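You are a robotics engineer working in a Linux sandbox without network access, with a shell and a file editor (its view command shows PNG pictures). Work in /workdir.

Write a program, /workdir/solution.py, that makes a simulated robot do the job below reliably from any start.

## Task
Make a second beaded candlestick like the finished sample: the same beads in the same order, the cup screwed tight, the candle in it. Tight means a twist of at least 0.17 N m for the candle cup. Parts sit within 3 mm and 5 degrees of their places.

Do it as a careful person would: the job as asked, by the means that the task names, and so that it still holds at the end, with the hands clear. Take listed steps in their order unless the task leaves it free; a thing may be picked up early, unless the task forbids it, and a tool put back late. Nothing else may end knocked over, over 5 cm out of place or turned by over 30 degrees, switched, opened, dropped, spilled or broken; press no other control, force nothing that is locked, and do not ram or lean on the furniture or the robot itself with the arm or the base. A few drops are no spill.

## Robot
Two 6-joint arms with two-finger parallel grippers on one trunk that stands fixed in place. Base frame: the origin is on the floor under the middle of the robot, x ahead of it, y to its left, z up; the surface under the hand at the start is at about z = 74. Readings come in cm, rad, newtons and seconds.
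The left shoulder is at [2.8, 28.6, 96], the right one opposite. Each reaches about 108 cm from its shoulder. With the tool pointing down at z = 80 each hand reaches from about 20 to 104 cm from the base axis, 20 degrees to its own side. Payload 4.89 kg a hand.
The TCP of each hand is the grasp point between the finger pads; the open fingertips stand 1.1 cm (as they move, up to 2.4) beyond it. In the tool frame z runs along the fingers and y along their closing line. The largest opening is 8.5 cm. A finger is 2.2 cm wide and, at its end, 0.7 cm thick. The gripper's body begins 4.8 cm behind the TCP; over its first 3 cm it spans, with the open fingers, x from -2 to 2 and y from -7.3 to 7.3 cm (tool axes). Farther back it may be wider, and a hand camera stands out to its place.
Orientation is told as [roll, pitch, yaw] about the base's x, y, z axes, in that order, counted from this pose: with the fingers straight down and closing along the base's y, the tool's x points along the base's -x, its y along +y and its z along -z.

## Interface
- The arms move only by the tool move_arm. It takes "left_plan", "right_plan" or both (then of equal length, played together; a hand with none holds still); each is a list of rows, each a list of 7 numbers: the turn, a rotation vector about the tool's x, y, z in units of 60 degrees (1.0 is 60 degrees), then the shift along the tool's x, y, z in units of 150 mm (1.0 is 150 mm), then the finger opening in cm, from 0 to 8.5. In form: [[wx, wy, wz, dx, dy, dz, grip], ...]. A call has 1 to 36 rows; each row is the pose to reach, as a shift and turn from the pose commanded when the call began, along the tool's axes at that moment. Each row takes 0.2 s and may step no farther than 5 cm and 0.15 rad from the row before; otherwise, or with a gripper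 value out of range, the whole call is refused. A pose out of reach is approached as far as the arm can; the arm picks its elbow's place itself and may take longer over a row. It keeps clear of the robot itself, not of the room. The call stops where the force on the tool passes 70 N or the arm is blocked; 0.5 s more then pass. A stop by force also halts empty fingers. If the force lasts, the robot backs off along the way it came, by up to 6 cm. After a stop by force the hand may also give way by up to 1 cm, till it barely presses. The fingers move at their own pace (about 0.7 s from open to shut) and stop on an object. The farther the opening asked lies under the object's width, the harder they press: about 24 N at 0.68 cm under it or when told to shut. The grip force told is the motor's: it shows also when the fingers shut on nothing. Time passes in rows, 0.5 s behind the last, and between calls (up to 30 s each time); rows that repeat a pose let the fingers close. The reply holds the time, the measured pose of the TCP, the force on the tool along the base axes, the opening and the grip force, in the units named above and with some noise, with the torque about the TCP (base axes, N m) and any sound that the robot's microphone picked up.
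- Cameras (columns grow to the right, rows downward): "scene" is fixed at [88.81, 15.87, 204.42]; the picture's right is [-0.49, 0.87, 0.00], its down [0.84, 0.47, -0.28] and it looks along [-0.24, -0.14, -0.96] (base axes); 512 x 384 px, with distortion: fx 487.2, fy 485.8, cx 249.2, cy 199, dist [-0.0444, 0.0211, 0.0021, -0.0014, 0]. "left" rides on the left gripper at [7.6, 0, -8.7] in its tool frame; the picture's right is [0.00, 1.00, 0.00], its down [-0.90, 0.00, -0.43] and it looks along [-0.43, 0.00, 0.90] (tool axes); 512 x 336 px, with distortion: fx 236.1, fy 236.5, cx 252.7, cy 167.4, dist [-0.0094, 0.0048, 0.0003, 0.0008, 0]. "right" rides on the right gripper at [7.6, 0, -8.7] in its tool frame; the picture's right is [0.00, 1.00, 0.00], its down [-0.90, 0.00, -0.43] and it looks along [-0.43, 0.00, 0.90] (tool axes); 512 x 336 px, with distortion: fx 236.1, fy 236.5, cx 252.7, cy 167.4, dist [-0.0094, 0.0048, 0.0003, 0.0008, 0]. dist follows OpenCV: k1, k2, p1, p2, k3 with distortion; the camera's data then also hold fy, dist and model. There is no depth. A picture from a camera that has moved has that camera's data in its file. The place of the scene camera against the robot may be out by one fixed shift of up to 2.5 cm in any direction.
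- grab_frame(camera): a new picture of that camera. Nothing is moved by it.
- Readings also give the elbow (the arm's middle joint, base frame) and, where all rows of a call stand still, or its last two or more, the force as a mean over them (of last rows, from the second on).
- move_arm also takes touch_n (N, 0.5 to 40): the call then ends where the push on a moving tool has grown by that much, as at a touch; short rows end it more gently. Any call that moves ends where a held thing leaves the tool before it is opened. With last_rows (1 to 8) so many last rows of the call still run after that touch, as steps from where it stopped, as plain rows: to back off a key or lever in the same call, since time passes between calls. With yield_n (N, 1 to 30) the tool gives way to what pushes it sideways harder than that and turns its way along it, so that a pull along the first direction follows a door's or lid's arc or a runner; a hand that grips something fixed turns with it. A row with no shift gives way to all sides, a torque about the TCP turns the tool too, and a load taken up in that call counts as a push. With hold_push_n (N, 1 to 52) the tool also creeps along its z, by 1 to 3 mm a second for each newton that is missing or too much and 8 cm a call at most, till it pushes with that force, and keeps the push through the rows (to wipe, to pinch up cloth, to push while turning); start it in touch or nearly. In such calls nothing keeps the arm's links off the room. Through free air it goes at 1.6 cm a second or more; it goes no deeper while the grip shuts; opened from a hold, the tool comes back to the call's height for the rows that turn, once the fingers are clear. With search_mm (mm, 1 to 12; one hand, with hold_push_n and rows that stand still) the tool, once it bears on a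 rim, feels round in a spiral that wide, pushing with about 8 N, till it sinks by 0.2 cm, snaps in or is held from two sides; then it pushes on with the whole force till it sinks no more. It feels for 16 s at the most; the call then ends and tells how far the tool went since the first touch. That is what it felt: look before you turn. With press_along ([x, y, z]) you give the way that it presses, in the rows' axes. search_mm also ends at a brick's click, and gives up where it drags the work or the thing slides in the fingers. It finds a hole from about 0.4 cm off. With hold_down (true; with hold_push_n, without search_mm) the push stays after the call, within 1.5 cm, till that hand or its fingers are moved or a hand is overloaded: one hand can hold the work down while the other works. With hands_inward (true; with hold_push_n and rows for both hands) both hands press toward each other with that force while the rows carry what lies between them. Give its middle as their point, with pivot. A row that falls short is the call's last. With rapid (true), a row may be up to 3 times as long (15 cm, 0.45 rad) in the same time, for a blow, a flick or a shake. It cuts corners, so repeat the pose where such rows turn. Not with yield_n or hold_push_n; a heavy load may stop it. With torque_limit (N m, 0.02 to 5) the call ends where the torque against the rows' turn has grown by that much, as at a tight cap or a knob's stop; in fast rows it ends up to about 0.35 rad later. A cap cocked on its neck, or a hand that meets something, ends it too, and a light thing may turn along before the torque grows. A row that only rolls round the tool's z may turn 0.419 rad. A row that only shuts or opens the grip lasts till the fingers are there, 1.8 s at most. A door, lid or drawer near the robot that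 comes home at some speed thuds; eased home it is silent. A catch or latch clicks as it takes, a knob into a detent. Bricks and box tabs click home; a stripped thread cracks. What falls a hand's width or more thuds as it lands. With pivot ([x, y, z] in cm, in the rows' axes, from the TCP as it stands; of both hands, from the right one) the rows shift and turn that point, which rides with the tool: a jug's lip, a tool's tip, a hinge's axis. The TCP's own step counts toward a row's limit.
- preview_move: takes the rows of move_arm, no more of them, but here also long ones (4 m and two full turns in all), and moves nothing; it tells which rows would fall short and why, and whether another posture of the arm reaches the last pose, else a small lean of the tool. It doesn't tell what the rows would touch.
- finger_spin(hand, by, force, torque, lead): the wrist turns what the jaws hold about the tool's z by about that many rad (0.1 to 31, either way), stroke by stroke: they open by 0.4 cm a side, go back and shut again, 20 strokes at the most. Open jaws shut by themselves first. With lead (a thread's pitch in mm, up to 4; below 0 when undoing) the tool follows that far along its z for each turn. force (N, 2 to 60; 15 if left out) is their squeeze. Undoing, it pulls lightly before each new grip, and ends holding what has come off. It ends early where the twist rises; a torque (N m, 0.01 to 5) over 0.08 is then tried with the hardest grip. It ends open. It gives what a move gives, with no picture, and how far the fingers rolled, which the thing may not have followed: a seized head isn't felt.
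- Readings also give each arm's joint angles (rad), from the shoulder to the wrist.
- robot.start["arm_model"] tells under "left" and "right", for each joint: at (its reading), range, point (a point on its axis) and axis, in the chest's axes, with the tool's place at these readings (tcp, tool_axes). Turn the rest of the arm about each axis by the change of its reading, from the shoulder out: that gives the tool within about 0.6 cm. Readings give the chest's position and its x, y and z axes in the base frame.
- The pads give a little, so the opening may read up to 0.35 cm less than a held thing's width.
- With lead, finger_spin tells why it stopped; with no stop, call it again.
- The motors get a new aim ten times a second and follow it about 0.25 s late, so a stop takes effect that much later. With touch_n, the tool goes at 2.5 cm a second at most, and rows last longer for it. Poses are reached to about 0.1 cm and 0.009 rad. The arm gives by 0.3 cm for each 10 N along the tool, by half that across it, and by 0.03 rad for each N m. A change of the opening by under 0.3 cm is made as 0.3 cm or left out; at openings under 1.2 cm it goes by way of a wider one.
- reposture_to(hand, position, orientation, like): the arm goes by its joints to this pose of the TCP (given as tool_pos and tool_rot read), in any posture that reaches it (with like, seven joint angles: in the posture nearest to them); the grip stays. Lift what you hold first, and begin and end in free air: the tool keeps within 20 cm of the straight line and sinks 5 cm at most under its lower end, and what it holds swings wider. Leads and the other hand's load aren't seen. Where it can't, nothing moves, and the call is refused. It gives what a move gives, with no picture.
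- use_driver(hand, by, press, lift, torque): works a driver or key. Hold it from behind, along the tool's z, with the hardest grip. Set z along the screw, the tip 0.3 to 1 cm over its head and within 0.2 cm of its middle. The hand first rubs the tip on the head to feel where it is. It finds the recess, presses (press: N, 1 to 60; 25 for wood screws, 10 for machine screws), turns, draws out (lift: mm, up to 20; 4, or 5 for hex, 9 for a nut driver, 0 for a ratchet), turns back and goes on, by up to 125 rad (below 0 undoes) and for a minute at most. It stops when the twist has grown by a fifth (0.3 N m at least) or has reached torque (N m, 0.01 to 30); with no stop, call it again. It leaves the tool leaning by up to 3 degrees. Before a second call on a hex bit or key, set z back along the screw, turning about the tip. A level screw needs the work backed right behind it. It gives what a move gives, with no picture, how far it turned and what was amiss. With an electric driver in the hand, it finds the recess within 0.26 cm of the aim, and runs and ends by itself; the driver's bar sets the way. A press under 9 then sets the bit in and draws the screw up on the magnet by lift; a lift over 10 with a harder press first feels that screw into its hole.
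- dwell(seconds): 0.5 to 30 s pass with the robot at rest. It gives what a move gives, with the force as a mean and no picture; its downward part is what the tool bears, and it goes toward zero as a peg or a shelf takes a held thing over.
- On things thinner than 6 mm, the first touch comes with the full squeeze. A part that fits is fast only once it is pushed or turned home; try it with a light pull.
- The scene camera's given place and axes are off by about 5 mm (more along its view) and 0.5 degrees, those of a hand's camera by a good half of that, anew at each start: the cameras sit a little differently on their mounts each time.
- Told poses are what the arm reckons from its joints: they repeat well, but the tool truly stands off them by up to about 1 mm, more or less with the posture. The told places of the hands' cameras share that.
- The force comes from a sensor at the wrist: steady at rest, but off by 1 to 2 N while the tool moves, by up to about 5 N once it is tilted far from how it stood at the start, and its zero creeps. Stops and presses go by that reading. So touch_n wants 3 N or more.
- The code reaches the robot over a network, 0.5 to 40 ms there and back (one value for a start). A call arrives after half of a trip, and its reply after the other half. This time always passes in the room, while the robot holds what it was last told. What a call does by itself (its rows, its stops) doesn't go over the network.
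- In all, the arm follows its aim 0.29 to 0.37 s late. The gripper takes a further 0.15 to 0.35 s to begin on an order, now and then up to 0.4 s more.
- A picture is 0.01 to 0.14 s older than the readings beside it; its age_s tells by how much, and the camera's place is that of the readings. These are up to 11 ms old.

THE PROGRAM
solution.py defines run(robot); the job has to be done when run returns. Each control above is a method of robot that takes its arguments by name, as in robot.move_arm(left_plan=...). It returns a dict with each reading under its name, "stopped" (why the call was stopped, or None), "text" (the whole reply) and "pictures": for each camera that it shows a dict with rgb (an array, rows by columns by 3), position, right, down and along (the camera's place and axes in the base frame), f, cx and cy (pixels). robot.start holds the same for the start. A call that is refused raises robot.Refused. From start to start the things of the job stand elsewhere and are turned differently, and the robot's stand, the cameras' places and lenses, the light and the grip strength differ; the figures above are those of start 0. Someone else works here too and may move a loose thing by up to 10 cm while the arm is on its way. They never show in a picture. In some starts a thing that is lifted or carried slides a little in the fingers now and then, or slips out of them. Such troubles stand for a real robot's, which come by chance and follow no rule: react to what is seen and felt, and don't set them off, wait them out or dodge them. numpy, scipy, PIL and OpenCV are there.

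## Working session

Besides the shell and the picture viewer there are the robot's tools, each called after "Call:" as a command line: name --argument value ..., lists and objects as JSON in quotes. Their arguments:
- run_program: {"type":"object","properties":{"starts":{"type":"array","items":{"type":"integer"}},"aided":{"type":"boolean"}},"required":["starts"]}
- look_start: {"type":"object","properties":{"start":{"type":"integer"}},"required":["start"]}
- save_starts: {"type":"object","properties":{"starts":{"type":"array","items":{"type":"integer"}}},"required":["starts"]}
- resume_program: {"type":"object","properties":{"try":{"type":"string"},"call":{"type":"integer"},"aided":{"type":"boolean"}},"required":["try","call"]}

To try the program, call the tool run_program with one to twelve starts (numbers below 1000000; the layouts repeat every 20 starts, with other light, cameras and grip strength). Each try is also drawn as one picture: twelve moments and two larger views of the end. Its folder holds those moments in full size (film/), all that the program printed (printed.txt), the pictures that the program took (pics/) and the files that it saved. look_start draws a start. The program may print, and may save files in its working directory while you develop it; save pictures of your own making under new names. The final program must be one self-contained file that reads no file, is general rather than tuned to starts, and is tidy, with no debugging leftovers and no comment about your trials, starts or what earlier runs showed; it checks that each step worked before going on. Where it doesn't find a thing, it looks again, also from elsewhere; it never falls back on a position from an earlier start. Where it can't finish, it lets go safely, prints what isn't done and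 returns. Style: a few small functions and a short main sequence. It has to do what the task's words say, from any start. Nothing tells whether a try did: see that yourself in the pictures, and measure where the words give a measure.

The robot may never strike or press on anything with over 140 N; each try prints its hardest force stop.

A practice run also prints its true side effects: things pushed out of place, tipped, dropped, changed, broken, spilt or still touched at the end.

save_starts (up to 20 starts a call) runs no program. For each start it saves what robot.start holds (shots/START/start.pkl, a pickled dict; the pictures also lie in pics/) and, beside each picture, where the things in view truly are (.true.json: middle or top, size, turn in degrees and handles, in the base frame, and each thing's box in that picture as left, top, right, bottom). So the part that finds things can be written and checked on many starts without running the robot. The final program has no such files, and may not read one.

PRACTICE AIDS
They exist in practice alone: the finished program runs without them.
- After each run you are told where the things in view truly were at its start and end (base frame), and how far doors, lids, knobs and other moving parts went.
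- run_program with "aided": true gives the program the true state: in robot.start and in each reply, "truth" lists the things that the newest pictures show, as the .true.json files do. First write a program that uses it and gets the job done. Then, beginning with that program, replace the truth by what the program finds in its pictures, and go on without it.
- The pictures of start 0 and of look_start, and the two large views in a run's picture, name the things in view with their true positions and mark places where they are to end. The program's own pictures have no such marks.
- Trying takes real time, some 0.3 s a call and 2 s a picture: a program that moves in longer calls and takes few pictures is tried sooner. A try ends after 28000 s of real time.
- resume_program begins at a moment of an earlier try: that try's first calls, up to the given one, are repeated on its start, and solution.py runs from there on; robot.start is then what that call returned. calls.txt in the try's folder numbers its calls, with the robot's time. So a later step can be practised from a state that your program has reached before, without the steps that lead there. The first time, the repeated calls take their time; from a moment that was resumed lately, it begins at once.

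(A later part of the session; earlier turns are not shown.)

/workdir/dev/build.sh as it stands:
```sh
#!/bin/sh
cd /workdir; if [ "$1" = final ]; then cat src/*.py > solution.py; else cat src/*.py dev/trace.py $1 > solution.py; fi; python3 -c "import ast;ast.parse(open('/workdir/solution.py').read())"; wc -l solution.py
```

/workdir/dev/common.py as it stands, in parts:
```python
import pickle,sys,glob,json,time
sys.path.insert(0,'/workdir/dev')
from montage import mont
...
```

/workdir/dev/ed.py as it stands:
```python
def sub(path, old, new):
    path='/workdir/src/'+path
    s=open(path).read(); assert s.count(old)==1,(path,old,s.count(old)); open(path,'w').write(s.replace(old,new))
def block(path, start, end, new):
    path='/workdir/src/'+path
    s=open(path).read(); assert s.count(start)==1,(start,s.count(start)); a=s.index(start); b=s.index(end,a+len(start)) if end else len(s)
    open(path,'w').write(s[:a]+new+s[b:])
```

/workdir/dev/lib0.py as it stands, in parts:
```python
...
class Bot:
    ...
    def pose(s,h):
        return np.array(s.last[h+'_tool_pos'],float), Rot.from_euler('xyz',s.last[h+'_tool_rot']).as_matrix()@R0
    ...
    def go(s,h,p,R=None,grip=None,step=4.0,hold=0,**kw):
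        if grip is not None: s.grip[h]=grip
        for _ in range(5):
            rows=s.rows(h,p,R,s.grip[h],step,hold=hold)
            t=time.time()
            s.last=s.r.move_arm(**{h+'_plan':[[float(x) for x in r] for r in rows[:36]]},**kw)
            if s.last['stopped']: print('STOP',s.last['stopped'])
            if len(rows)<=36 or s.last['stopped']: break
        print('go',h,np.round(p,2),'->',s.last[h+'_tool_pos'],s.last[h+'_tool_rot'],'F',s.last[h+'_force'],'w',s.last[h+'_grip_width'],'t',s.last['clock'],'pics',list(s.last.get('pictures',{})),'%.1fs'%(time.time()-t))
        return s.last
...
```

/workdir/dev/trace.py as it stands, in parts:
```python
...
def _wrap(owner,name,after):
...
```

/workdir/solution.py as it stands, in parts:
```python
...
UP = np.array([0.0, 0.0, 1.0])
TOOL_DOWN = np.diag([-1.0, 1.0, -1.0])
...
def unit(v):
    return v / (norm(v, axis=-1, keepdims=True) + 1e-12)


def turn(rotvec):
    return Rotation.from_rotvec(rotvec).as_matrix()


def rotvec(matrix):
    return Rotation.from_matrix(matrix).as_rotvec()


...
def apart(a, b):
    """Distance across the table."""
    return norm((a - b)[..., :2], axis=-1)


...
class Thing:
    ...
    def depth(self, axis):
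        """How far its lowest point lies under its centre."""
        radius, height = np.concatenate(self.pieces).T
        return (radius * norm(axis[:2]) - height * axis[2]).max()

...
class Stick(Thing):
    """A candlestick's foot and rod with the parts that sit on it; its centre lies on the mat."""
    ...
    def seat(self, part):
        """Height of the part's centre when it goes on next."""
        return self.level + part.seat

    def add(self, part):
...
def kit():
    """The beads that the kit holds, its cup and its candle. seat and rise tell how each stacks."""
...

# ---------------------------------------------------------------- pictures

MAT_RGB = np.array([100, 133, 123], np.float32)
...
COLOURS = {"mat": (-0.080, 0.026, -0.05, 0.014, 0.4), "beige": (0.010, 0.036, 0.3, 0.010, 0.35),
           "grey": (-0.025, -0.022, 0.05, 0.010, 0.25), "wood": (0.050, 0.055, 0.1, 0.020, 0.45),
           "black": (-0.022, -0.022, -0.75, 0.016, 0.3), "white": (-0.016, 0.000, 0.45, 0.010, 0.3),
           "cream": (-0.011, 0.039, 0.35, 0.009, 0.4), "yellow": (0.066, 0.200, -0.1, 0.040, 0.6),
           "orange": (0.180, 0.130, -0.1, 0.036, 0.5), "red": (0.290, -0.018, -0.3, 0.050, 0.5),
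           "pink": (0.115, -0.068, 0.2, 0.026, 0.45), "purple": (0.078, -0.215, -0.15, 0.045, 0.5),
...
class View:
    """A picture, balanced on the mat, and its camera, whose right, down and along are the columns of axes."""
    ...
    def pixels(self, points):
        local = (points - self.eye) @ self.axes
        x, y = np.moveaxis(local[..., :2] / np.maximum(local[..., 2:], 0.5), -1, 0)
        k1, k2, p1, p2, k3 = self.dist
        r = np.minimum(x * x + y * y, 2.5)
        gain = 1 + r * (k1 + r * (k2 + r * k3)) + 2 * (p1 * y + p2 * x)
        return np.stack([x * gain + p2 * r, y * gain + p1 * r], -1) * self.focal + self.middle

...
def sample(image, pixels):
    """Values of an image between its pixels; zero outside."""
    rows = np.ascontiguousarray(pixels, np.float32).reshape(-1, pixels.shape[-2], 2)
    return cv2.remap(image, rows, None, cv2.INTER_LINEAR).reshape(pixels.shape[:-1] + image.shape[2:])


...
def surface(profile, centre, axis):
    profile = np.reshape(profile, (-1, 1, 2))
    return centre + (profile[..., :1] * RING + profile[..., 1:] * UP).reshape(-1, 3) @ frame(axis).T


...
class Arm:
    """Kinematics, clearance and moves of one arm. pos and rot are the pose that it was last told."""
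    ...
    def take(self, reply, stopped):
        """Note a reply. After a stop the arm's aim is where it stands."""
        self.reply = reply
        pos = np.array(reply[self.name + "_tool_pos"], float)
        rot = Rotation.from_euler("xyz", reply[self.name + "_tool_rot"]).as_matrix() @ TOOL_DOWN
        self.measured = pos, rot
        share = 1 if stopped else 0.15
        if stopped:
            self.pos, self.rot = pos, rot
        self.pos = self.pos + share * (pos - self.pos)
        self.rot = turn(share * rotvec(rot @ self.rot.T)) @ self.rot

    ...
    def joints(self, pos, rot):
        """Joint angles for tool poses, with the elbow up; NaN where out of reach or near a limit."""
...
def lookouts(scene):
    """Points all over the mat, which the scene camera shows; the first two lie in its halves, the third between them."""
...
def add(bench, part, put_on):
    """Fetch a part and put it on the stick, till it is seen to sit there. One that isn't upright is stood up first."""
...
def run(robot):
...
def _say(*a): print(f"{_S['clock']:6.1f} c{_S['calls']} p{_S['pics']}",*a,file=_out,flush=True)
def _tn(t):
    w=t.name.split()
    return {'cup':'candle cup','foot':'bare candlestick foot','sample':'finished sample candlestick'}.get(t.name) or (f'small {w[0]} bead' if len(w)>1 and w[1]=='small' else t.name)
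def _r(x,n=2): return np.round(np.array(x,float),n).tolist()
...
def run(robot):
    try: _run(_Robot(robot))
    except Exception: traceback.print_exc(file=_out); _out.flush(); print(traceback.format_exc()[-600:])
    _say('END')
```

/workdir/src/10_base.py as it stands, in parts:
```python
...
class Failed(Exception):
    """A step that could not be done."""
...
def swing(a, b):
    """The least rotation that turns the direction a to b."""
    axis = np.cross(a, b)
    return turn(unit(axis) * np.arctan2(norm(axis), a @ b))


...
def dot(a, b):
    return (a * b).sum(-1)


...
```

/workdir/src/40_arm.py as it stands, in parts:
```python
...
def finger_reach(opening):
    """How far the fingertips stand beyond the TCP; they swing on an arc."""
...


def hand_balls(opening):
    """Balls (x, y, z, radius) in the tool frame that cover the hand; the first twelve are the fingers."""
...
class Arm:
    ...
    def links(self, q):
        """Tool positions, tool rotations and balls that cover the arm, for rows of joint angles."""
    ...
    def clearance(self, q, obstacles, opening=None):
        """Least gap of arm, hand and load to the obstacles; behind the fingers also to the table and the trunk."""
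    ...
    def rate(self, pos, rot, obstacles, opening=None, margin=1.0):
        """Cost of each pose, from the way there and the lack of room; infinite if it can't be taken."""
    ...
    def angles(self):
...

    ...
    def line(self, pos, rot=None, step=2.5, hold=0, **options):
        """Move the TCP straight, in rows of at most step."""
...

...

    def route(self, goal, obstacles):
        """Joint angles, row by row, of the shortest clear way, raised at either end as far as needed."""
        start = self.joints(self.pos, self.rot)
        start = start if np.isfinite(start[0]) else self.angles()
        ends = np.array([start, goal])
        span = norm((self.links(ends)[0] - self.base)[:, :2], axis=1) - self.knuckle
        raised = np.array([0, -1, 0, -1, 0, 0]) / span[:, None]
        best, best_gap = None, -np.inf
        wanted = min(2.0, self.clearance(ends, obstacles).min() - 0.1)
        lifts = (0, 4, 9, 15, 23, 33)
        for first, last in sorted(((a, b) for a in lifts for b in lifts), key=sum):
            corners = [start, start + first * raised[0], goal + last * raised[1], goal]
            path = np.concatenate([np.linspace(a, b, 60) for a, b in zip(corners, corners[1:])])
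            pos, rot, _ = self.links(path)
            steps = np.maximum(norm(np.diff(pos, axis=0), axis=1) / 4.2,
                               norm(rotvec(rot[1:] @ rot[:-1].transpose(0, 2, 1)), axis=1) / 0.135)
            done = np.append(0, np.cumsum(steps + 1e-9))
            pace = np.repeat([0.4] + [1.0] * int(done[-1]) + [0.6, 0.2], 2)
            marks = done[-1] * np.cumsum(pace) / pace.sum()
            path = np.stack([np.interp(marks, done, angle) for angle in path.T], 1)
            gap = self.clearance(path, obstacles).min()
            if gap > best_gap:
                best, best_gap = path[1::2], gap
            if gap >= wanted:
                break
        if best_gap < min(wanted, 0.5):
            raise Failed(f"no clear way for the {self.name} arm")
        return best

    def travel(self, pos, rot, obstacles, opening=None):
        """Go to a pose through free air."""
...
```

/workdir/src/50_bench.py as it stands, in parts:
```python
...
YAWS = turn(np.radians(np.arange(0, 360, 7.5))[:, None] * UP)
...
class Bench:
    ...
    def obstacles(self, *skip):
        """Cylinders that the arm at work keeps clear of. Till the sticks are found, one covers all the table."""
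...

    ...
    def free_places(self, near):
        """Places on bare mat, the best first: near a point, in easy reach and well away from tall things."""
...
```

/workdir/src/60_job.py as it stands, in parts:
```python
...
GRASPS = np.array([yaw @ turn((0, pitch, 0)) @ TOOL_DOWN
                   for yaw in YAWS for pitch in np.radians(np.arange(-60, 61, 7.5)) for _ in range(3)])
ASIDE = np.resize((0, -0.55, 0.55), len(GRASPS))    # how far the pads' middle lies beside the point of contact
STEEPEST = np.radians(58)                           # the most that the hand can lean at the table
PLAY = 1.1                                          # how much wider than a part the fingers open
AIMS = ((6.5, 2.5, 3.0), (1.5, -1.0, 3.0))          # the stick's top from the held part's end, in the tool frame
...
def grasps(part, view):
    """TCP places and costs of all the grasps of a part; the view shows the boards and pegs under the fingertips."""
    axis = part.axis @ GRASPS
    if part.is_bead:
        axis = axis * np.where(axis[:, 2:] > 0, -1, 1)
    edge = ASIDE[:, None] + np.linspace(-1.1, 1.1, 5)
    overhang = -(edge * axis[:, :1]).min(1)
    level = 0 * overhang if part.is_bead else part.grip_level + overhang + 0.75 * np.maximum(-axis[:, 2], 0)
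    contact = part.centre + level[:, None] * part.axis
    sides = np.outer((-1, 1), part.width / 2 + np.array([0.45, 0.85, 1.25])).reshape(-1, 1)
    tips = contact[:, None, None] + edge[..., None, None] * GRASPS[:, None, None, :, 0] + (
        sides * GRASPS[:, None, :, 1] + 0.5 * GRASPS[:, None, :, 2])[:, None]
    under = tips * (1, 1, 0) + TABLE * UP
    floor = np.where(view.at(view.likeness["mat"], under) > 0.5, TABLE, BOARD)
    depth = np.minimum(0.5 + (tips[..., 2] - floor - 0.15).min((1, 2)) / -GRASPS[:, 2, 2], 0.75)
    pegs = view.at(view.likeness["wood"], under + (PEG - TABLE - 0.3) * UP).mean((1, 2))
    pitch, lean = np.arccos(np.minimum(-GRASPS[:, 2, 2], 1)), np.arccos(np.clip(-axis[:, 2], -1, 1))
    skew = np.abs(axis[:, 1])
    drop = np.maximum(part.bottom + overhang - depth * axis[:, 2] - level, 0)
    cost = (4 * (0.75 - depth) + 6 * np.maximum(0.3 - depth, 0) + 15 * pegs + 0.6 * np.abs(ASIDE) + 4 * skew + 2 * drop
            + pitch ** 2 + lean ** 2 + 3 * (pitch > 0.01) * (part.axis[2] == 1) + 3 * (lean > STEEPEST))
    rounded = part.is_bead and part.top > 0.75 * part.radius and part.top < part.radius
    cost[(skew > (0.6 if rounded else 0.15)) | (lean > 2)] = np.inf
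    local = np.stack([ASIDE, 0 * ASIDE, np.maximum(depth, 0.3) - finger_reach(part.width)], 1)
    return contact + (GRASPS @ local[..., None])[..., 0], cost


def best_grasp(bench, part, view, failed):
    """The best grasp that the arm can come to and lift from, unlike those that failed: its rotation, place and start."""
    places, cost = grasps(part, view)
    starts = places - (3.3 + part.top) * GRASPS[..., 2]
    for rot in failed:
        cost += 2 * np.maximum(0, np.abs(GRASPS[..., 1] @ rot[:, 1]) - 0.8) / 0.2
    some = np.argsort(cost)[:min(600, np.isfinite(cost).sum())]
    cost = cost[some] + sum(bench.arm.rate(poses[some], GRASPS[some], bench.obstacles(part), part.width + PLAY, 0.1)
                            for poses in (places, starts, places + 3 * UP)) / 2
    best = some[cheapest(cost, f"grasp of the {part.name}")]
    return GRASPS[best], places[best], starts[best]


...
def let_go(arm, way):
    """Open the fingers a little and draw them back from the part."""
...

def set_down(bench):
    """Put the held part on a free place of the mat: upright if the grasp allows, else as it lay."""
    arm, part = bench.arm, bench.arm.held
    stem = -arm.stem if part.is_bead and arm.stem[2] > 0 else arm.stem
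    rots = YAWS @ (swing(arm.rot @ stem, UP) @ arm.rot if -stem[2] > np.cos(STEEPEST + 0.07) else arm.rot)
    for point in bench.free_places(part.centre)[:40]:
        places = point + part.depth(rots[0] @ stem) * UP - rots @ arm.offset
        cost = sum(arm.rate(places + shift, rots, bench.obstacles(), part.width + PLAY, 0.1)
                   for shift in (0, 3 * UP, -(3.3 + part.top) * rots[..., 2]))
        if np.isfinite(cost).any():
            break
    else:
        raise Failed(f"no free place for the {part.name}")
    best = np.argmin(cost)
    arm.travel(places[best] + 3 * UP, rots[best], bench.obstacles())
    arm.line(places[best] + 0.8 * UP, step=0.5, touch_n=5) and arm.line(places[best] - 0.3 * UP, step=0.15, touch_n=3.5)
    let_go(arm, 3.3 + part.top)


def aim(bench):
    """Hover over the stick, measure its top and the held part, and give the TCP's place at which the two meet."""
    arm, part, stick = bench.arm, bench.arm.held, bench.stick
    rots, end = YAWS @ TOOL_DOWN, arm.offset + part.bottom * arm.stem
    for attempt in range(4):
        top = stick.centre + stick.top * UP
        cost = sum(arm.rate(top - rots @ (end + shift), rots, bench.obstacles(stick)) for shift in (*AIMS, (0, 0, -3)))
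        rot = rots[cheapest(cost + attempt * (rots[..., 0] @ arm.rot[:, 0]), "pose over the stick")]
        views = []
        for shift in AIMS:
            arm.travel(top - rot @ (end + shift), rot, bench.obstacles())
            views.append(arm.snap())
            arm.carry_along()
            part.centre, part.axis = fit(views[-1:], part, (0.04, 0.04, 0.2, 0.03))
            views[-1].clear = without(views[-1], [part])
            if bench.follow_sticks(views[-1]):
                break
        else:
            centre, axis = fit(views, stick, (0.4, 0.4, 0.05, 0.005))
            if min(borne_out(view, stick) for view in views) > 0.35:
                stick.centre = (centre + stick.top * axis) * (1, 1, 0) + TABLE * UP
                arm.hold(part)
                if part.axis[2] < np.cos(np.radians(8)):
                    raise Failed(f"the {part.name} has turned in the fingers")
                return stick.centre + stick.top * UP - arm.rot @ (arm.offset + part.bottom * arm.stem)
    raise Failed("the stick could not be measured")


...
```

```bash
cd /workdir && cat > dev/fake.py <<'EOF'
"""crude offline stand-in for the robot: catches logic errors and planning dead ends"""
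import sys,os,pickle,json,time
N=int(sys.argv[1]); seed=int(sys.argv[2]) if len(sys.argv)>2 else 0
os.makedirs(f'/tmp/fake/{N}',exist_ok=True); os.chdir(f'/tmp/fake/{N}')
exec(compile(open('/workdir/solution.py').read(),'/workdir/solution.py','exec'))
rng=np.random.default_rng(seed+N)
def rgb(c):
    a,b,l=COLOURS[c][:3]; t=386*np.exp(l); g=(t-30-a*t+b*t)/3
    return tuple(float(x) for x in np.clip((g+a*t,g,g-b*t),0,255))
class Fake:
    Refused=ValueError
    def __init__(s):
        s.start=pickle.load(open(f'/workdir/shots/{N}/start.pkl','rb')); T={}
        for n in (N%20+300,N%20+420,N):
            for c in('left','right','scene'):
                for t in json.load(open(f'/workdir/shots/{n}/pics/000_{c}.true.json'))['things']:
                    if n==N or t['name'] not in T: T[t['name']]=t
        s.T=T; s.state=dict(s.start); s.clock=0; s.kin={n:Arm(s,n) for n in('left','right')}
        s.pose={n:a.measured for n,a in s.kin.items()}; s.w={n:8.5 for n in s.kin}; s.held={}
        b,cup,candle=kit(); s.parts=[p for p in b+[cup,candle] if _tn(p) in T]
        for p in s.parts:
            t=T[_tn(p)]; p.centre=np.array(t['centre']); a=rng.uniform(0,7); k=np.radians(t['tilt']); p.axis=np.array([np.sin(k)*np.cos(a),np.sin(k)*np.sin(a),np.cos(k)])
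        s.stick,s.sample=Stick('foot'),Stick('sample'); s.show=[]
        for k in(s.stick,s.sample): k.centre=np.array(T[_tn(k)]['centre'])*(1,1,0)+74*UP
        b,cup,candle=kit(); m=Stick('m')
        for p in [b[k] for k in(0,3,6,9,2,4,7,1)]+[cup,candle]: p.centre=s.sample.centre+UP*m.seat(p); m.add(p); s.show.append(p)
        s.level=Stick('l'); L=lookouts(View(s.start['pictures']['scene'])); u=unit(L[1]-L[0]); v=np.cross(UP,u)
        s.mat=L[2]+np.array([a*44*u+b*27*v for a in np.linspace(-1,1,30) for b in np.linspace(-1,1,30)])
    def reply(s,stopped=None,**more):
        r=dict(stopped=stopped,clock=s.clock,text='',**{}); 
        for n,(p,R) in s.pose.items():
            q=s.kin[n].joints(p,R)
            if np.isfinite(q[0]): s.state[n+'_joint angles']=np.insert(q,2,0)
            r.update({n+'_tool_pos':p.tolist(),n+'_tool_rot':Rotation.from_matrix(R@TOOL_DOWN).as_euler('xyz'),n+'_grip_width':s.w[n],n+'_grasp_force':24*(n in s.held or s.w[n]==0),n+'_force':[0,0,0],n+'_joint angles':s.state[n+'_joint angles']})
        r['truth']=[dict(name=_tn(p),centre=p.centre,tilt=round(np.degrees(np.arccos(np.clip(p.axis[2],-1,1))))) for p in s.parts+[s.stick,s.sample]]
        r.update(more); return r
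    def drop(s,n):
        p=s.held.pop(n)[0]
        if apart(p.centre,s.stick.centre)<.3: p.centre=s.stick.centre+UP*s.level.seat(p); p.axis=UP; s.level.add(p)
        else:
            if abs(p.axis[2])>.9: p.axis=UP
            p.centre[2]=74+p.depth(p.axis)
    def move_arm(s,touch_n=None,**k):
        (n,rows),=k.items(); n=n[:-5]; p0,R0=s.pose[n]; assert 1<=len(rows)<=36; s.clock+=.5
        for r in np.array(rows):
            p,R=p0+R0@r[3:6]*15,R0@turn(r[:3]*np.radians(60)); s.clock+=.2
            assert norm(p-s.pose[n][0])<5 and norm(rotvec(R@s.pose[n][1].T))<.15,'row too long'
            if not np.isfinite(s.kin[n].joints(p,R)[0]): _say('   fake: near reach limit',_r(p))
            if n in s.held:
                t,o,a=s.held[n]; c=p+R@o; low=c[2]-t.depth(R@a); d=apart(c,s.stick.centre); top=74+s.level.top
                floor=74 if d>1.5 else top-.09 if d>.13 else top-(9 if t.is_bead else .45 if t.name=='cup' else 2)
                if low<floor and p[2]<s.pose[n][0][2]-1e-3:
                    p=p+UP*(floor-low); s.pose[n]=p,R; t.centre=p+R@o; return s.reply('touch')
                t.centre,t.axis=c,R@a
            s.pose[n]=p,R
            if n in s.held and r[6]>s.w[n]: s.drop(n)
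            if n not in s.held:
                s.w[n]=r[6]
                for t in s.parts:
                    o=(t.centre-p)@R
                    if r[6]==0 and abs(o[0])<2.2 and abs(o[1])<.6 and 0<o[2]<2.6: o[1]=0; s.held[n]=t,o,t.axis@R; s.w[n]=t.width-.1; t.centre=p+R@o
        return s.reply()
    def finger_spin(s,hand,**k):
        if hand in s.held: s.drop(hand)
        s.w[hand]=3.7; s.clock+=100; return s.reply(text='the twist at the wrist rose to the torque asked for')
    def grab_frame(s,camera):
        p,R=s.pose[camera]; a=R@np.array([[0,1,0],[-.9028,0,-.43],[-.43,0,.9028]]).T
        pic=dict(position=p+R@[7.6,0,-8.7],right=a[:,0],down=a[:,1],along=a[:,2],f=236.,cx=253.,cy=167.,rgb=np.ones((336,512,3))*MAT_RGB)
        v=View(pic); im=np.full((336*3,512*3,3),rgb('wood'),np.uint8)
        def fill(pts,col):
            pts=pts[(pts-v.eye)@v.axes[:,2]>2]
            if len(pts)>2: cv2.fillConvexPoly(im,cv2.convexHull(((v.pixels(pts)*3+1)*8).round().astype(np.int32)),col,8,3)
        fill(s.mat,tuple(map(float,MAT_RGB)))
        for t in s.T.values():
            if 'board' in t['name']: fill(np.array([(a,b,0) for a in np.linspace(-7.5,7.5,9) for b in np.linspace(-11,11,9)])@turn(UP*np.radians(t['yaw'])).T+(*t['centre'][:2],74.6),rgb(t['name'].split()[0]))
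        items=[]
        for t in s.parts+s.show+[s.stick,s.sample]:
            for i,pc in enumerate(t.pieces):
                if t is s.sample and i: continue
                if t is s.stick and i: pc=np.maximum(pc,(0,min(s.level.level,18.4)))
                z=(t.centre+t.axis*pc[:,1].mean())[2]; items.append((z,surface(pc,t.centre,t.axis),tuple(x*(1-.17*i) for x in rgb(t.colour))))
            for r,z in t.holes:
                if np.sign(z)*unit(v.eye-t.centre-z*t.axis)@t.axis>.05: items.append((t.centre[2]+max(abs(z*t.axis[2]),.5),surface([(r,z)],t.centre,t.axis),(60,45,15)))
        for _,pts,col in sorted(items,key=lambda i:i[0]): fill(pts,col)
        pic['rgb']=(cv2.resize(im,(512,336),interpolation=cv2.INTER_AREA)+rng.normal(0,1.5,(336,512,3))).clip(0,255).astype(np.uint8)
        cv2.imwrite(f'{_S["pics"]+1:03d}.png',pic['rgb'][...,::-1])
        return s.reply(pictures={camera:pic})
t0=time.time(); F=Fake(); run(F); print(N,'stack',len(F.level.parts),'clock',round(F.clock),'cpu',round(time.time()-t0),'pics',_S['pics'],'calls',_S['calls'])
EOF
export OMP_NUM_THREADS=1; timeout 500 python3 dev/fake.py 0; cut -c1-220 /tmp/fake/0/notes.txt | head -40
```

```text
Trying again: no free place for the cup.
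Trying again: no free place for the cup.
Trying again: no free place for the cup.
Trying again: no free place for the cup.
Trying again: no free place for the cup.
Trying again: no free place for the cup.
Trying again: no free place for the cup.
Trying again: no free place for the cup.
Not done: the cup is not on the stick.
Traceback (most recent call last):
  File "/workdir/solution.py", line 1176, in run
    try: _run(_Robot(robot))
         ~~~~^^^^^^^^^^^^^^^
  File "/workdir/solution.py", line 1117, in run
    recover(bench)
    ~~~~~~~^^^^^^^
  File "/workdir/solution.py", line 1077, in recover
    set_down(bench)
    ~~~~~~~~^^^^^^^
  File "/workdir/solution.py", line 1150, in g
    try: r=f(*a,**k)
           ~^^^^^^^^
  File "/workdir/solution.py", line 983, in set_down
    raise Failed(f"no free place for the {part.name}")
Failed: no free place for the cup

0 stack 8 clock 394 cpu 21 pics 82 calls 264
  12.6 c6 p2 find_sticks ['foot [63.36, -6.44, 74.0] tilt 0.0 err [-0.04, -0.04] true tilt 0', 'sample [69.26, -31.89, 74.0] tilt 0.0 err [0.06, -0.09] true tilt 0']
  34.8 c17 p7 calibrate ('right', [0.003, 0.02, 0.113, 0.001, -0.0, 0.0], 'foot [63.4, -6.4, 74.01] tilt 0.0 err [-0.0, -0.0] true tilt 0')
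  39.3 c19 p8 read_beads ['black disc', 'teal round', 'yellow small', 'white barrel', 'pink disc', 'purple round', 'orange small', 'white disc']
  41.8 c21 p9 read_beads ['black disc', 'teal round', 'yellow small', 'white barrel', 'pink disc', 'purple round', 'orange small', 'white disc']
  47.2 c25 p11 locate ('right', 'black disc bead [52.63, -14.0, 75.28] tilt 0.2 err [0.03, 0.0, 0.08] true tilt 0', np.float64(1.72), 0.98)
  47.2 c25 p11 best_grasp ('yaw -8 pitch 0 off', [0.0, 0.0, 1.82])
  48.9 c27 p12 measure ('black disc bead [52.63, -14.0, 75.16] tilt 1.0 err [0.03, 0.0, -0.04] true tilt 0', [0.88, 0.9])
  48.9 c27 p12 best_grasp ('yaw -8 pitch 0 off', [0.0, 0.0, 1.82])
  54.3 c32 p13 pick_up ('black disc bead [52.58, -13.99, 75.2] tilt 0.0 err [-0.02, 0.0, -3.0] true tilt 0', 'offset', [0.05, 0.0, 1.83], 'stem', [0.0, 0.0, -1.0], 3.686)
  59.9 c36 p15 aim ('black disc bead [64.4, -4.9, 96.14] tilt 0.2 err [-0.01, -0.0, -0.01] true tilt 0', 'foot [63.44, -6.39, 74.0] tilt 0.0 err [0.04, 0.01] true tilt 0', 'offset', [0.04, 0.0, 1.83], 'stem', [0.0, -0.0,
  65.8 c39 p15 feel ([63.48, -6.38, 94.96], 1.3, [0.0, 0.0, 0.0])
  70.9 c42 p15 let_go [63.48, -6.38, 97.96]
  73.2 c44 p16 shows_on_stick ('black disc bead', True)
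  73.2 c44 p16 add black disc bead DONE

  95.0 c55 p21 calibrate ('left', [-0.001, 0.024, 0.14, 0.002, -0.0, 0.0], 'foot [63.4, -6.4, 74.01] tilt 0.0 err [0.0, -0.0] true tilt 0')
 100.4 c59 p23 locate ('left', 'teal round bead [91.7, 12.83, 75.34] tilt 0.3 err [0.0, 0.03, 0.14] true tilt 0', np.float64(1.24), 0.96)
 100.4 c59 p23 best_grasp ('yaw 75 pitch 0 off', [0.0, 0.0, 1.61])
 102.1 c61 p24 measure ('teal round bead [91.7, 12.83, 75.15] tilt 0.1 err [0.0, 0.03, -0.05] true tilt 0', [0.87, 0.88])
 102.1 c61 p24 best_grasp ('yaw 75 pitch 0 off', [0.0, 0.0, 1.61])
 107.9 c66 p25 pick_up ('teal round bead [91.69, 12.79, 75.18] tilt 0.1 err [-0.0, -0.02, -3.02] true tilt 0', 'offset', [0.05, -0.0, 1.62], 'stem', [0.0, -0.0, -1.0], 2.77)
 112.7 c70 p27 aim ('teal round bead [64.4, -4.9, 96.73] tilt 0.5 err [-0.01, -0.0, -0.02] true tilt 0', 'foot [63.45, -6.39, 74.0] tilt 0.0 err [0.05, 0.01] true tilt 0', 'offset', [0.05, 0.0, 1.61], 'stem', [0.01, -0.0
 118.6 c73 p27 feel ([63.48, -6.38, 95.33], 1.3, [0.0, 0.0, 0.0])
 123.7 c76 p27 let_go [63.48, -6.38, 98.33]
 127.0 c78 p28 shows_on_stick ('teal round bead', True)
 127.0 c78 p28 add teal round bead DONE

 132.2 c82 p30 locate ('left', 'yellow small bead [71.83, 8.19, 75.59] tilt 0.1 err [0.03, -0.01, 0.09] true tilt 0', np.float64(1.22), 0.98)
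 132.2 c82 p30 best_grasp ('yaw -22 pitch 0 off', [0.0, 0.0, 1.66])
 133.9 c84 p31 measure ('yellow small bead [71.84, 8.19, 75.44] tilt 0.1 err [0.04, -0.01, -0.06] true tilt 0', [0.89, 0.89])
 133.9 c84 p31 best_grasp ('yaw -22 pitch 0 off', [0.0, 0.0, 1.66])
 139.5 c89 p32 pick_up ('yellow small bead [71.78, 8.21, 75.48] tilt 0.1 err [-0.02, 0.01, -3.02] true tilt 0', 'offset', [0.06, -0.0, 1.66], 'stem', [0.0, 0.0, -1.0], 2.1759999999999997)
 143.9 c93 p34 aim ('yellow small bead [65.25, -6.28, 96.41] tilt 0.4 err [-0.01, 0.01, -0.02] true tilt 0', 'foot [63.44, -6.43, 74.0] tilt 0.0 err [0.04, -0.03] true tilt 0', 'offset', [0.05, -0.0, 1.66], 'stem', [0.01
 149.8 c96 p34 feel ([63.48, -6.45, 95.08], 1.3, [0.0, 0.0, 0.0])
 154.9 c99 p34 let_go [63.48, -6.45, 98.08]
 157.2 c101 p35 shows_on_stick ('yellow small bead', True)
 157.2 c101 p35 add yellow small bead DONE

 167.1 c106 p37 locate ('right', 'white barrel bead [54.73, -32.12, 75.29] tilt 0.3 err [0.03, -0.02, -0.01] true tilt 0', np.float64(1.16), 0.94)
 167.1 c106 p37 best_grasp ('yaw -45 pitch 0 off', [0.0, 0.0, 1.64])
```

```bash
cd /workdir && wc -l src/*; grep -A12 "white disc bead DONE" /tmp/fake/0/notes.txt | cut -c1-230; export OMP_NUM_THREADS=1; seq 1 19 | xargs -P2 -I{} sh -c 'timeout 200 python3 dev/fake.py {} 2>&1 | grep -v "^ " | uniq -c | tr "\n" " " | cut -c1-400; echo'
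```

```text
   60 src/10_base.py
   80 src/15_things.py
   84 src/20_view.py
  211 src/30_see.py
  234 src/40_arm.py
  198 src/50_bench.py
  251 src/60_job.py
 1118 total
 350.0 c236 p74 add white disc bead DONE

 361.1 c241 p76 locate ('right', 'cup [65.02, -25.38, 75.89] tilt 102.4 err [0.02, 0.02, 0.09] true tilt 102', np.float64(1.33), 0.96)
 361.1 c241 p76 best_grasp ('yaw -38 pitch -7 off', [0.9, -0.12, 1.23])
 365.2 c243 p77 measure ('cup [65.01, -25.38, 75.82] tilt 102.6 err [0.01, 0.02, 0.02] true tilt 102', [0.91, 0.92])
 365.2 c243 p77 best_grasp ('yaw -38 pitch -7 off', [0.89, -0.12, 1.31])
 371.2 c248 p78 pick_up ('cup [65.08, -25.28, 75.8] tilt 102.6 err [-0.01, 0.01, -3.0] true tilt 102', 'offset', [0.91, 0.0, 1.32], 'stem', [-0.94, 0.08, 0.34], 2.78)
 379.7 c253 p78 let_go [57.13, -45.32, 82.26]
 379.7 c253 p78 set_down [57.13, -45.32, 82.26]
 385.1 c257 p80 locate ('right', 'cup [57.11, -45.29, 75.9] tilt 102.4 err [0.03, -0.01, 0.1] true tilt 102', np.float64(1.66), 0.94)
 385.1 c257 p80 best_grasp ('yaw -30 pitch 45 off', [1.12, 0.06, 2.33])
 387.8 c259 p81 measure ('cup [57.12, -45.3, 75.86] tilt 102.1 err [0.03, -0.01, 0.07] true tilt 102', [0.94, 0.96])
 387.8 c259 p81 best_grasp ('yaw -30 pitch 45 off', [1.12, 0.06, 2.33])
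      1 Done.       1 1 stack 10 clock 511 cpu 21 pics 90 calls 293 

      1 Done.       1 2 stack 10 clock 557 cpu 23 pics 96 calls 317 

      1 Done.       1 4 stack 10 clock 440 cpu 17 pics 79 calls 254 

      1 Done.       1 3 stack 10 clock 497 cpu 19 pics 88 calls 282 

      9 Trying again: no clear way for the left arm.       1 Not done: the cup is not on the stick.       1 Failed: no clear way for the left arm       1        1 6 stack 8 clock 343 cpu 17 pics 78 calls 243 

      1 Done.       1 5 stack 10 clock 490 cpu 19 pics 88 calls 282 

      1 Done.       1 8 stack 10 clock 444 cpu 16 pics 79 calls 254 

      1 Done.       1 7 stack 10 clock 588 cpu 21 pics 100 calls 335 

      1 Done.       1 9 stack 10 clock 470 cpu 17 pics 84 calls 266 

      2 Trying again: no grasp of the teal round bead.       1 Done.       1 10 stack 10 clock 544 cpu 20 pics 97 calls 309 

      1 Done.       1 11 stack 10 clock 518 cpu 20 pics 91 calls 302 

      1 Done.       1 12 stack 10 clock 518 cpu 19 pics 92 calls 298 

      1 Trying again: the white barrel bead was not found.       9 Trying again: no free place for the cup.       1 Not done: the cup is not on the stick.       1 Traceback (most recent call last):       1 Failed: no free place for the cup       1        1 13 stack 8 clock 496 cpu 24 pics 99 calls 298 

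      1 Not done: the pink disc bead is not on the stick.       1 14 stack 4 clock 413 cpu 19 pics 82 calls 286 

      1 Done.       1 15 stack 10 clock 539 cpu 19 pics 96 calls 315 

      1 Done.       1 16 stack 10 clock 551 cpu 19 pics 92 calls 303 

      9 Trying again: no free place for the yellow small bead.       1 Not done: the yellow small bead is not on the stick.       1 Traceback (most recent call last):       1 Failed: no free place for the yellow small bead       1        1 17 stack 2 clock 165 cpu 9 pics 36 calls 105 

      6 Trying again: the left arm was stopped on its way.       1 Not done: the cup is not on the stick.       1 lution.py", line 1117, in run       1 Failed: the left arm was stopped on its way       1        1 18 stack 8 clock 396 cpu 21 pics 87 calls 284 

      1 Not done: the black disc bead is not on the stick.       1 19 stack 0 clock 252 cpu 13 pics 49 calls 180 
```

```bash
cd /workdir && for n in 14 19 6 18 10 13; do echo "== $n"; python3 - $n <<'EOF'
import sys
L=open(f'/tmp/fake/{sys.argv[1]}/notes.txt').read().split('add ')
B=[b for b in L if 'FAILED' in b or b.count('set_down')>3][0]
print('\n'.join(l[:200] for l in B.split('\n')[2:14]))
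EOF
done
```

```text
== 14
 198.9 c129 p44 locate ('right', 'pink disc bead [84.72, -1.83, 74.92] tilt 12.6 err [0.02, -0.03, -0.08] true tilt 14', np.float64(1.2), 0.95)
 198.9 c129 p44 best_grasp ('yaw -45 pitch 0 off', [0.0, 0.0, 1.52])
 200.6 c131 p45 measure ('pink disc bead [84.72, -1.83, 74.92] tilt 13.6 err [0.02, -0.03, -0.08] true tilt 14', [0.95, 0.96])
 200.6 c131 p45 best_grasp ('yaw -45 pitch 0 off', [0.0, 0.0, 1.52])
 206.0 c136 p46 pick_up ('pink disc bead [84.72, -1.84, 74.91] tilt 13.7 err [0.03, -0.03, -3.09] true tilt 14', 'offset', [-0.01, -0.0, 1.53], 'stem', [-0.2, -0.13, -0.97], 3.686)
 213.5 c141 p46 let_go [77.14, -12.61, 79.8]
 213.5 c141 p46 set_down [77.14, -12.61, 79.8]
 219.5 c145 p48 locate ('right', 'pink disc bead [76.76, -13.76, 74.55] tilt 0.6 err [0.04, 0.01, -0.05] true tilt 0', np.float64(1.21), 0.96)
 219.5 c145 p48 best_grasp ('yaw 30 pitch 15 off', [-0.55, -0.0, 1.96])
 221.4 c147 p49 measure ('pink disc bead [76.75, -13.76, 74.49] tilt 0.7 err [0.03, 0.01, -0.11] true tilt 0', [0.93, 0.93])
 221.4 c147 p49 best_grasp ('yaw 38 pitch 15 off', [-0.55, 0.0, 1.96])
 227.0 c152 p50 pick_up ('pink disc bead [76.73, -13.78, 74.56] tilt 0.2 err [0.0, 0.0, -3.04] true tilt 0', 'offset', [-0.53, 0.0, 2.01], 'stem', [0.26, -0.0, -0.97], 3.686)
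== 19
  29.1 c17 p8 read_beads ['black disc', 'teal round', 'yellow small', 'white barrel', 'pink disc', 'purple round', 'orange small', 'white disc']
  31.2 c19 p9 read_beads ['black disc', 'teal round', 'yellow small', 'white barrel', 'pink disc', 'purple round', 'orange small', 'white disc']
  36.6 c23 p11 locate ('right', 'black disc bead [54.63, -18.01, 75.09] tilt 13.8 err [0.03, -0.01, 0.09] true tilt 15', np.float64(1.73), 0.98)
  36.6 c23 p11 best_grasp ('yaw -8 pitch 0 off', [0.0, 0.0, 1.94])
  38.3 c25 p12 measure ('black disc bead [54.62, -18.01, 74.98] tilt 14.7 err [0.02, -0.01, -0.02] true tilt 15', [0.89, 0.88])
  38.3 c25 p12 best_grasp ('yaw -8 pitch 0 off', [0.0, 0.0, 1.97])
  43.7 c30 p13 pick_up ('black disc bead [54.59, -18.0, 74.99] tilt 14.7 err [-0.01, 0.0, -3.01] true tilt 15', 'offset', [0.04, -0.0, 1.96], 'stem', [0.25, 0.02, -0.97], 3.686)
  52.0 c35 p13 let_go [75.74, -17.0, 80.26]
  52.0 c35 p13 set_down [75.74, -17.0, 80.26]
  57.4 c39 p15 locate ('right', 'black disc bead [74.62, -17.98, 74.71] tilt 0.3 err [0.02, 0.01, 0.11] true tilt 0', np.float64(1.73), 0.98)
  57.4 c39 p15 best_grasp ('yaw 53 pitch 22 off', [-0.55, 0.0, 1.97])
  59.7 c41 p16 measure ('black disc bead [74.61, -17.99, 74.68] tilt 0.9 err [0.01, 0.0, 0.08] true tilt 0', [0.9, 0.87])
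== 6
 333.8 c236 p76 locate ('left', 'cup [58.72, -10.21, 75.9] tilt 102.4 err [0.02, -0.01, 0.1] true tilt 102', np.float64(1.63), 0.95)
 333.8 c236 p76 best_grasp ('yaw 15 pitch 45 off', [1.11, -0.13, 2.32])
 336.9 c238 p77 measure ('cup [58.73, -10.2, 75.86] tilt 102.0 err [0.03, -0.0, 0.06] true tilt 102', [0.93, 0.94])
 336.9 c238 p77 best_grasp ('yaw 22 pitch 53 off', [1.01, 0.04, 2.47])
 343.1 c243 p78 pick_up ('cup [58.73, -10.25, 75.85] tilt 102.0 err [0.01, 0.0, -2.95] true tilt 102', 'offset', [1.0, 0.0, 2.49], 'stem', [-0.76, -0.03, -0.65], 2.78)
 343.1 c243 p78 set_down FAILED no clear way for the left arm
 343.1 c243 p78 set_down FAILED no clear way for the left arm
 343.1 c243 p78 set_down FAILED no clear way for the left arm
 343.1 c243 p78 set_down FAILED no clear way for the left arm
 343.1 c243 p78 set_down FAILED no clear way for the left arm
 343.1 c243 p78 set_down FAILED no clear way for the left arm
 343.1 c243 p78 set_down FAILED no clear way for the left arm
== 18
 317.3 c222 p73 locate ('left', 'cup [59.52, -5.02, 75.92] tilt 101.8 err [0.02, -0.02, 0.12] true tilt 102', np.float64(1.52), 0.96)
 317.3 c222 p73 best_grasp ('yaw -53 pitch 0 off', [-1.05, -0.03, 1.39])
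 319.2 c224 p74 measure ('cup [59.52, -5.01, 75.76] tilt 101.7 err [0.02, -0.01, -0.04] true tilt 102', [0.86, 0.91])
 319.2 c224 p74 best_grasp ('yaw -53 pitch 0 off', [-1.05, -0.03, 1.39])
 325.2 c229 p75 pick_up ('cup [59.53, -4.98, 75.75] tilt 101.5 err [0.0, -0.0, -3.05] true tilt 102', 'offset', [-1.03, 0.0, 1.4], 'stem', [0.98, 0.03, 0.2], 2.78)
 332.5 c234 p75 let_go [66.64, -4.46, 82.23]
 332.5 c234 p75 set_down [66.64, -4.46, 82.23]
 338.3 c238 p77 locate ('left', 'cup [67.56, -4.98, 75.91] tilt 101.9 err [0.03, -0.0, 0.12] true tilt 102', np.float64(1.37), 0.96)
 338.3 c238 p77 best_grasp ('yaw -30 pitch -7 off', [-1.09, -0.03, 1.53])
 340.2 c240 p78 measure ('cup [67.56, -4.98, 75.76] tilt 101.6 err [0.02, -0.01, -0.03] true tilt 102', [0.88, 0.79])
 340.2 c240 p78 best_grasp ('yaw -30 pitch -7 off', [-1.09, -0.03, 1.53])
 346.2 c245 p79 pick_up ('cup [67.55, -4.94, 75.76] tilt 101.5 err [0.0, 0.0, -3.04] true tilt 102', 'offset', [-1.07, 0.0, 1.53], 'stem', [1.0, 0.03, 0.07], 2.78)
== 10
 103.5 c61 p24 locate ('left', 'teal round bead [102.47, 21.03, 75.52] tilt 38.6 err [-0.03, 0.03, 0.12] true tilt 40', np.float64(1.16), 0.99)
 103.5 c61 p24 best_grasp FAILED no grasp of the teal round bead
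 103.5 c61 p24 pick_up FAILED no grasp of the teal round bead
 108.9 c65 p26 locate ('left', 'teal round bead [102.47, 21.03, 75.52] tilt 38.5 err [-0.03, 0.03, 0.12] true tilt 40', np.float64(1.15), 0.98)
 108.9 c65 p26 best_grasp FAILED no grasp of the teal round bead
 108.9 c65 p26 pick_up FAILED no grasp of the teal round bead
 118.8 c70 p28 locate ('left', 'teal round bead [102.46, 21.02, 75.53] tilt 39.1 err [-0.04, 0.02, 0.13] true tilt 40', np.float64(1.21), 0.97)
 118.8 c70 p28 best_grasp ('yaw -68 pitch -30 off', [-0.0, 0.0, 1.61])
 122.5 c72 p29 measure ('teal round bead [102.48, 20.99, 75.41] tilt 39.5 err [-0.02, -0.01, 0.01] true tilt 40', [0.89, 0.86])
 122.5 c72 p29 best_grasp ('yaw -68 pitch -38 off', [-0.0, -0.0, 1.62])
 128.5 c77 p30 pick_up ('teal round bead [102.47, 21.02, 75.4] tilt 39.6 err [-0.01, 0.03, -3.0] true tilt 40', 'offset', [0.03, 0.0, 1.61], 'stem', [-0.16, 0.5, -0.85], 2.77)
 137.6 c82 p30 let_go [81.4, 42.01, 80.4]
== 13
 292.0 c154 p56 locate FAILED the white barrel bead was not found
 292.0 c154 p56 pick_up FAILED the white barrel bead was not found
 304.5 c159 p58 locate ('left', 'white barrel bead [46.52, -26.17, 75.2] tilt 89.7 err [0.02, 0.03, -0.0] true tilt 90', np.float64(1.03), 0.98)
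 304.5 c159 p58 best_grasp ('yaw 38 pitch -38 off', [0.0, 0.0, 1.91])
 307.0 c161 p59 measure ('white barrel bead [46.52, -26.17, 75.18] tilt 89.8 err [0.02, 0.03, -0.02] true tilt 90', [0.98, 0.94])
 307.0 c161 p59 best_grasp ('yaw 38 pitch -38 off', [0.0, 0.0, 1.94])
 312.8 c166 p60 pick_up ('white barrel bead [46.53, -26.17, 75.17] tilt 89.7 err [0.03, 0.02, -3.03] true tilt 90', 'offset', [-0.0, -0.0, 1.95], 'stem', [0.79, 0.04, -0.61], 2.324)
 322.7 c171 p60 let_go [37.66, -26.56, 79.21]
 322.7 c171 p60 set_down [37.66, -26.56, 79.21]
 328.7 c175 p62 locate ('left', 'white barrel bead [32.58, -26.14, 75.26] tilt 0.6 err [0.03, 0.03, -0.0] true tilt 0', np.float64(1.16), 0.93)
 328.7 c175 p62 best_grasp ('yaw 75 pitch 0 off', [0.0, 0.0, 1.64])
 330.8 c177 p63 measure ('white barrel bead [32.58, -26.14, 75.19] tilt 0.4 err [0.02, 0.03, -0.07] true tilt 0', [0.92, 0.92])
```

```bash
cd /workdir && cat > /tmp/dbg.py <<'EOF'

_g=grasps
def grasps(part,view):
    p,c=_g(part,view); v=np.abs(GRASPS[:,2,2])>.9999
    _say('   vertical min',c[v].min().round(2),'all',c.min().round(2),_r(part.centre),_r(part.axis)); return p,c
_ro=Arm.route
def route(s,goal,ob):
    try: return _ro(s,goal,ob)
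    except Failed:
        q0=s.joints(s.pos,s.rot); P=np.linspace(q0,goal,8); P[:,[1,3]]-=.4
        _say('   route',_r(q0),_r(goal),_r(s.clearance(np.array([q0,goal]),ob)),_r(s.clearance(P,ob))); raise
Arm.route=route
EOF
dev/build.sh /tmp/dbg.py; export OMP_NUM_THREADS=1; for n in 19 6; do timeout 200 python3 dev/fake.py $n >/dev/null 2>&1 & done; wait; sed -n 5,22p /tmp/fake/19/notes.txt | cut -c1-160; grep -m1 route /tmp/fake/6/notes.txt
```

```text
1190 solution.py
  36.6 c23 p11 locate ('right', 'black disc bead [54.63, -18.01, 75.09] tilt 13.8 err [0.03, -0.01, 0.09] true tilt 15', np.float64(1.73), 0.98)
  36.6 c23 p11    vertical min 1.77 all 1.77 [54.63, -18.01, 75.09] [-0.23, 0.05, 0.97]
  36.6 c23 p11 best_grasp ('yaw -8 pitch 0 off', [0.0, 0.0, 1.94])
  38.3 c25 p12 measure ('black disc bead [54.62, -18.01, 74.98] tilt 14.7 err [0.02, -0.01, -0.02] true tilt 15', [0.89, 0.88])
  38.3 c25 p12    vertical min 2.61 all 2.61 [54.62, -18.01, 74.98] [-0.25, 0.05, 0.97]
  38.3 c25 p12 best_grasp ('yaw -8 pitch 0 off', [0.0, 0.0, 1.97])
  43.7 c30 p13 pick_up ('black disc bead [54.59, -18.0, 74.99] tilt 14.7 err [-0.01, 0.0, -3.01] true tilt 15', 'offset', [0.04, -0.0, 1.96], 'stem', [0.25, 0.0
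  52.0 c35 p13 let_go [75.74, -17.0, 80.26]
  52.0 c35 p13 set_down [75.74, -17.0, 80.26]
  57.4 c39 p15 locate ('right', 'black disc bead [74.62, -17.98, 74.71] tilt 0.3 err [0.02, 0.01, 0.11] true tilt 0', np.float64(1.73), 0.98)
  57.4 c39 p15    vertical min 1.2 all 1.2 [74.62, -17.98, 74.6] [0.0, 0.0, 1.0]
  57.4 c39 p15 best_grasp ('yaw 53 pitch 22 off', [-0.55, 0.0, 1.97])
  59.7 c41 p16 measure ('black disc bead [74.61, -17.99, 74.68] tilt 0.9 err [0.01, 0.0, 0.08] true tilt 0', [0.9, 0.87])
  59.7 c41 p16    vertical min 1.2 all 1.2 [74.61, -17.99, 74.6] [0.0, 0.0, 1.0]
  59.7 c41 p16 best_grasp ('yaw 53 pitch 22 off', [-0.55, 0.0, 1.97])
  65.1 c46 p17 pick_up ('black disc bead [74.59, -18.01, 74.6] tilt 0.0 err [-0.01, -0.02, -3.0] true tilt 0', 'offset', [-0.52, -0.0, 1.98], 'stem', [0.38, -0.
  71.8 c51 p17 let_go [81.47, -20.48, 80.24]
  71.8 c51 p17 set_down [81.47, -20.48, 80.24]
 343.1 c243 p78    route [0.38, 1.17, 0.69, 1.12, 0.98, 0.54] [0.86, 0.71, 1.78, 2.48, 2.44, 1.63] [0.63, 3.55] [17.04, 14.39, 12.05, 10.37, 9.32, 8.99, 9.54, 11.14]
```

```bash
cd /workdir && python3 - <<'EOF'
import sys; sys.path.insert(0,'/workdir/dev')
from ed import *
block('40_arm.py','    def route(self','            pos, rot, _ = self.links(path)','''    def ladder(self, q):
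        """Joint angles that raise the tool straight up by 2 cm a rung; beyond its reach the arm rises from the shoulder."""
        pos, rot, _ = self.links(q[None])
        rungs = [q]
        for rung in self.joints(pos + np.arange(2, 35, 2)[:, None] * UP, rot):
            rungs.append(rung if np.abs(rung - rungs[-1]).max() < 0.3 else rungs[-1] - (0, 0.025, 0, 0.025, 0, 0))
        return rungs

    def route(self, goal, obstacles):
        """Joint angles, row by row, of the shortest clear way, raised at either end as far as needed."""
        start = self.joints(self.pos, self.rot)
        start = start if np.isfinite(start[0]) else self.angles()
        up, down = self.ladder(start), self.ladder(goal)
        best, best_gap = None, -np.inf
        wanted = min(2.0, self.clearance(np.array([start, goal]), obstacles).min() - 0.1)
        lifts = (0, 2, 4, 7, 11, 17)
        for first, last in sorted(((a, b) for a in lifts for b in lifts), key=sum):
            path = np.concatenate([up[:first + 1], np.linspace(up[first], down[last], 60), down[last::-1]])
''')
sub('40_arm.py','if best_gap < min(wanted, 0.5):','if best_gap < min(wanted - 0.5, 0.5):')
sub('60_job.py','''STEEPEST = np.radians(58)                           # the most that the hand can lean at the table
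''','')
sub('60_job.py','''    cost = (4 * (0.75 - depth) + 6 * np.maximum(0.3 - depth, 0) + 15 * pegs + 0.6 * np.abs(ASIDE) + 4 * skew + 2 * drop
            + pitch ** 2 + lean ** 2 + 3 * (pitch > 0.01) * (part.axis[2] == 1) + 3 * (lean > STEEPEST))
''','''    local = np.stack([ASIDE, 0 * ASIDE, np.maximum(depth, 0.3) - finger_reach(part.width)], 1)
    body = hand_balls(part.width + PLAY)[12:]
    room = (dot(body[:, :3] + local[:, None], axis[:, None]) - body[:, 3]).min(1) + level - part.bottom
    cost = (4 * (0.75 - depth) + 6 * np.maximum(0.3 - depth, 0) + 15 * pegs + 0.6 * np.abs(ASIDE) + 4 * skew
            + pitch ** 2 + 3 * (pitch > 0.01) * (part.axis[2] == 1) + np.where(room > 1.3, lean ** 2 + 2 * drop, 7))
''')
sub('60_job.py','''    local = np.stack([ASIDE, 0 * ASIDE, np.maximum(depth, 0.3) - finger_reach(part.width)], 1)
    return contact''','''    return contact''')
sub('60_job.py','''    some = np.argsort(cost)[:min(600, np.isfinite(cost).sum())]
''','''    cost += np.nan_to_num(0 * bench.arm.joints(places, GRASPS)[:, 0], nan=np.inf, posinf=np.inf)
    some = np.argsort(cost)[:min(600, np.isfinite(cost).sum())]
''')
sub('60_job.py','''    cost += np.nan_to_num(0 * bench.arm.joints(places, GRASPS)[:, 0], nan=np.inf, posinf=np.inf)
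''','''    cost[np.isnan(bench.arm.joints(places, GRASPS)[:, 0])] = np.inf
''')
block('60_job.py','def set_down(bench):','def aim(','''def resting_pose(bench):
    """A pose that puts the held part on free mat: upright if the grasp allows, else as it lay, its top toward the arm."""
    arm, part = bench.arm, bench.arm.held
    stem = -arm.stem if part.is_bead and arm.stem[2] > 0 else arm.stem
    points = bench.free_places(part.centre)[:25]
    for rots in (YAWS @ swing(arm.rot @ stem, UP) @ arm.rot, YAWS @ arm.rot):
        for point in points:
            places = point + part.depth(rots[0] @ stem) * UP - rots @ arm.offset
            cost = 4 * (rots @ stem) @ unit((point - arm.base) * (1, 1, 0)) + sum(
                arm.rate(places + shift, rots, bench.obstacles(), part.width + PLAY, 0.1)
                for shift in (0, 3 * UP, -(3.3 + part.top) * rots[..., 2]))
            if np.isfinite(cost).any():
                return places[np.argmin(cost)], rots[np.argmin(cost)]
    raise Failed(f"no free place for the {part.name}")


def set_down(bench):
    arm, (place, rot) = bench.arm, resting_pose(bench)
    arm.travel(place + 3 * UP, rot, bench.obstacles())
    if arm.line(place + 0.8 * UP, step=0.5, touch_n=5):
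        arm.line(place - 0.3 * UP, step=0.15, touch_n=3.5)
    let_go(arm, 3.3 + arm.held.top)


''')
EOF
cat > /tmp/dbg.py <<'EOF'

_wrap(None,'best_grasp',lambda r,b,p,*a:str([(q.name,_r(q.centre),round(q.score,2)) for q in b.loose if q is not p and q.centre is not None and apart(q.centre,p.centre)<8]))
_wrap(Bench,'notice',lambda r,b,*a:(b.arm.name,_r(b.arm.pos),[(q.name,_r(q.centre),round(q.score,2)) for q in b.loose if 'barrel' in q.name and q.centre is not None]))
EOF
dev/build.sh /tmp/dbg.py; export OMP_NUM_THREADS=1; for n in 19 13; do timeout 200 python3 dev/fake.py $n 2>&1 | tail -1 & done; wait; grep -m6 "best_grasp" /tmp/fake/19/notes.txt | cut -c1-160; grep -A7 "yellow small bead DONE" /tmp/fake/13/notes.txt | cut -c1-200
```

```text
1193 solution.py
19 stack 0 clock 252 cpu 13 pics 49 calls 180
13 stack 10 clock 695 cpu 26 pics 116 calls 366
  36.6 c23 p11 best_grasp ('yaw -8 pitch 0 off', [0.0, 0.0, 1.94])
  36.6 c23 p11 best_grasp []
  38.3 c25 p12 best_grasp ('yaw -8 pitch 0 off', [0.0, 0.0, 1.97])
  38.3 c25 p12 best_grasp []
  57.2 c39 p15 best_grasp ('yaw 53 pitch 22 off', [-0.55, 0.0, 1.97])
  57.2 c39 p15 best_grasp []
 156.8 c101 p35 add yellow small bead DONE

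 159.9 c103 p36 notice ('left', [44.94, -24.65, 108.56], [('white barrel bead', [46.53, -26.05, 75.56], np.float64(1.11))])
 166.3 c107 p38 notice ('left', [44.94, -27.48, 108.56], [('white barrel bead', [46.54, -26.17, 75.56], 0.0)])
 174.5 c110 p39 notice ('left', [56.7, -19.25, 107.0], [('white barrel bead', [46.54, -26.17, 75.56], 0.0)])
 179.4 c112 p40 notice ('left', [79.23, 8.46, 107.0], [('white barrel bead', [46.54, -26.17, 75.56], 0.0)])
 183.5 c114 p41 notice ('left', [66.09, -7.41, 107.0], [('white barrel bead', [46.54, -26.17, 75.56], 0.0)])
 193.3 c117 p42 notice ('right', [56.7, -38.01, 107.0], [('white barrel bead', [46.54, -26.17, 75.56], 0.0)])
```

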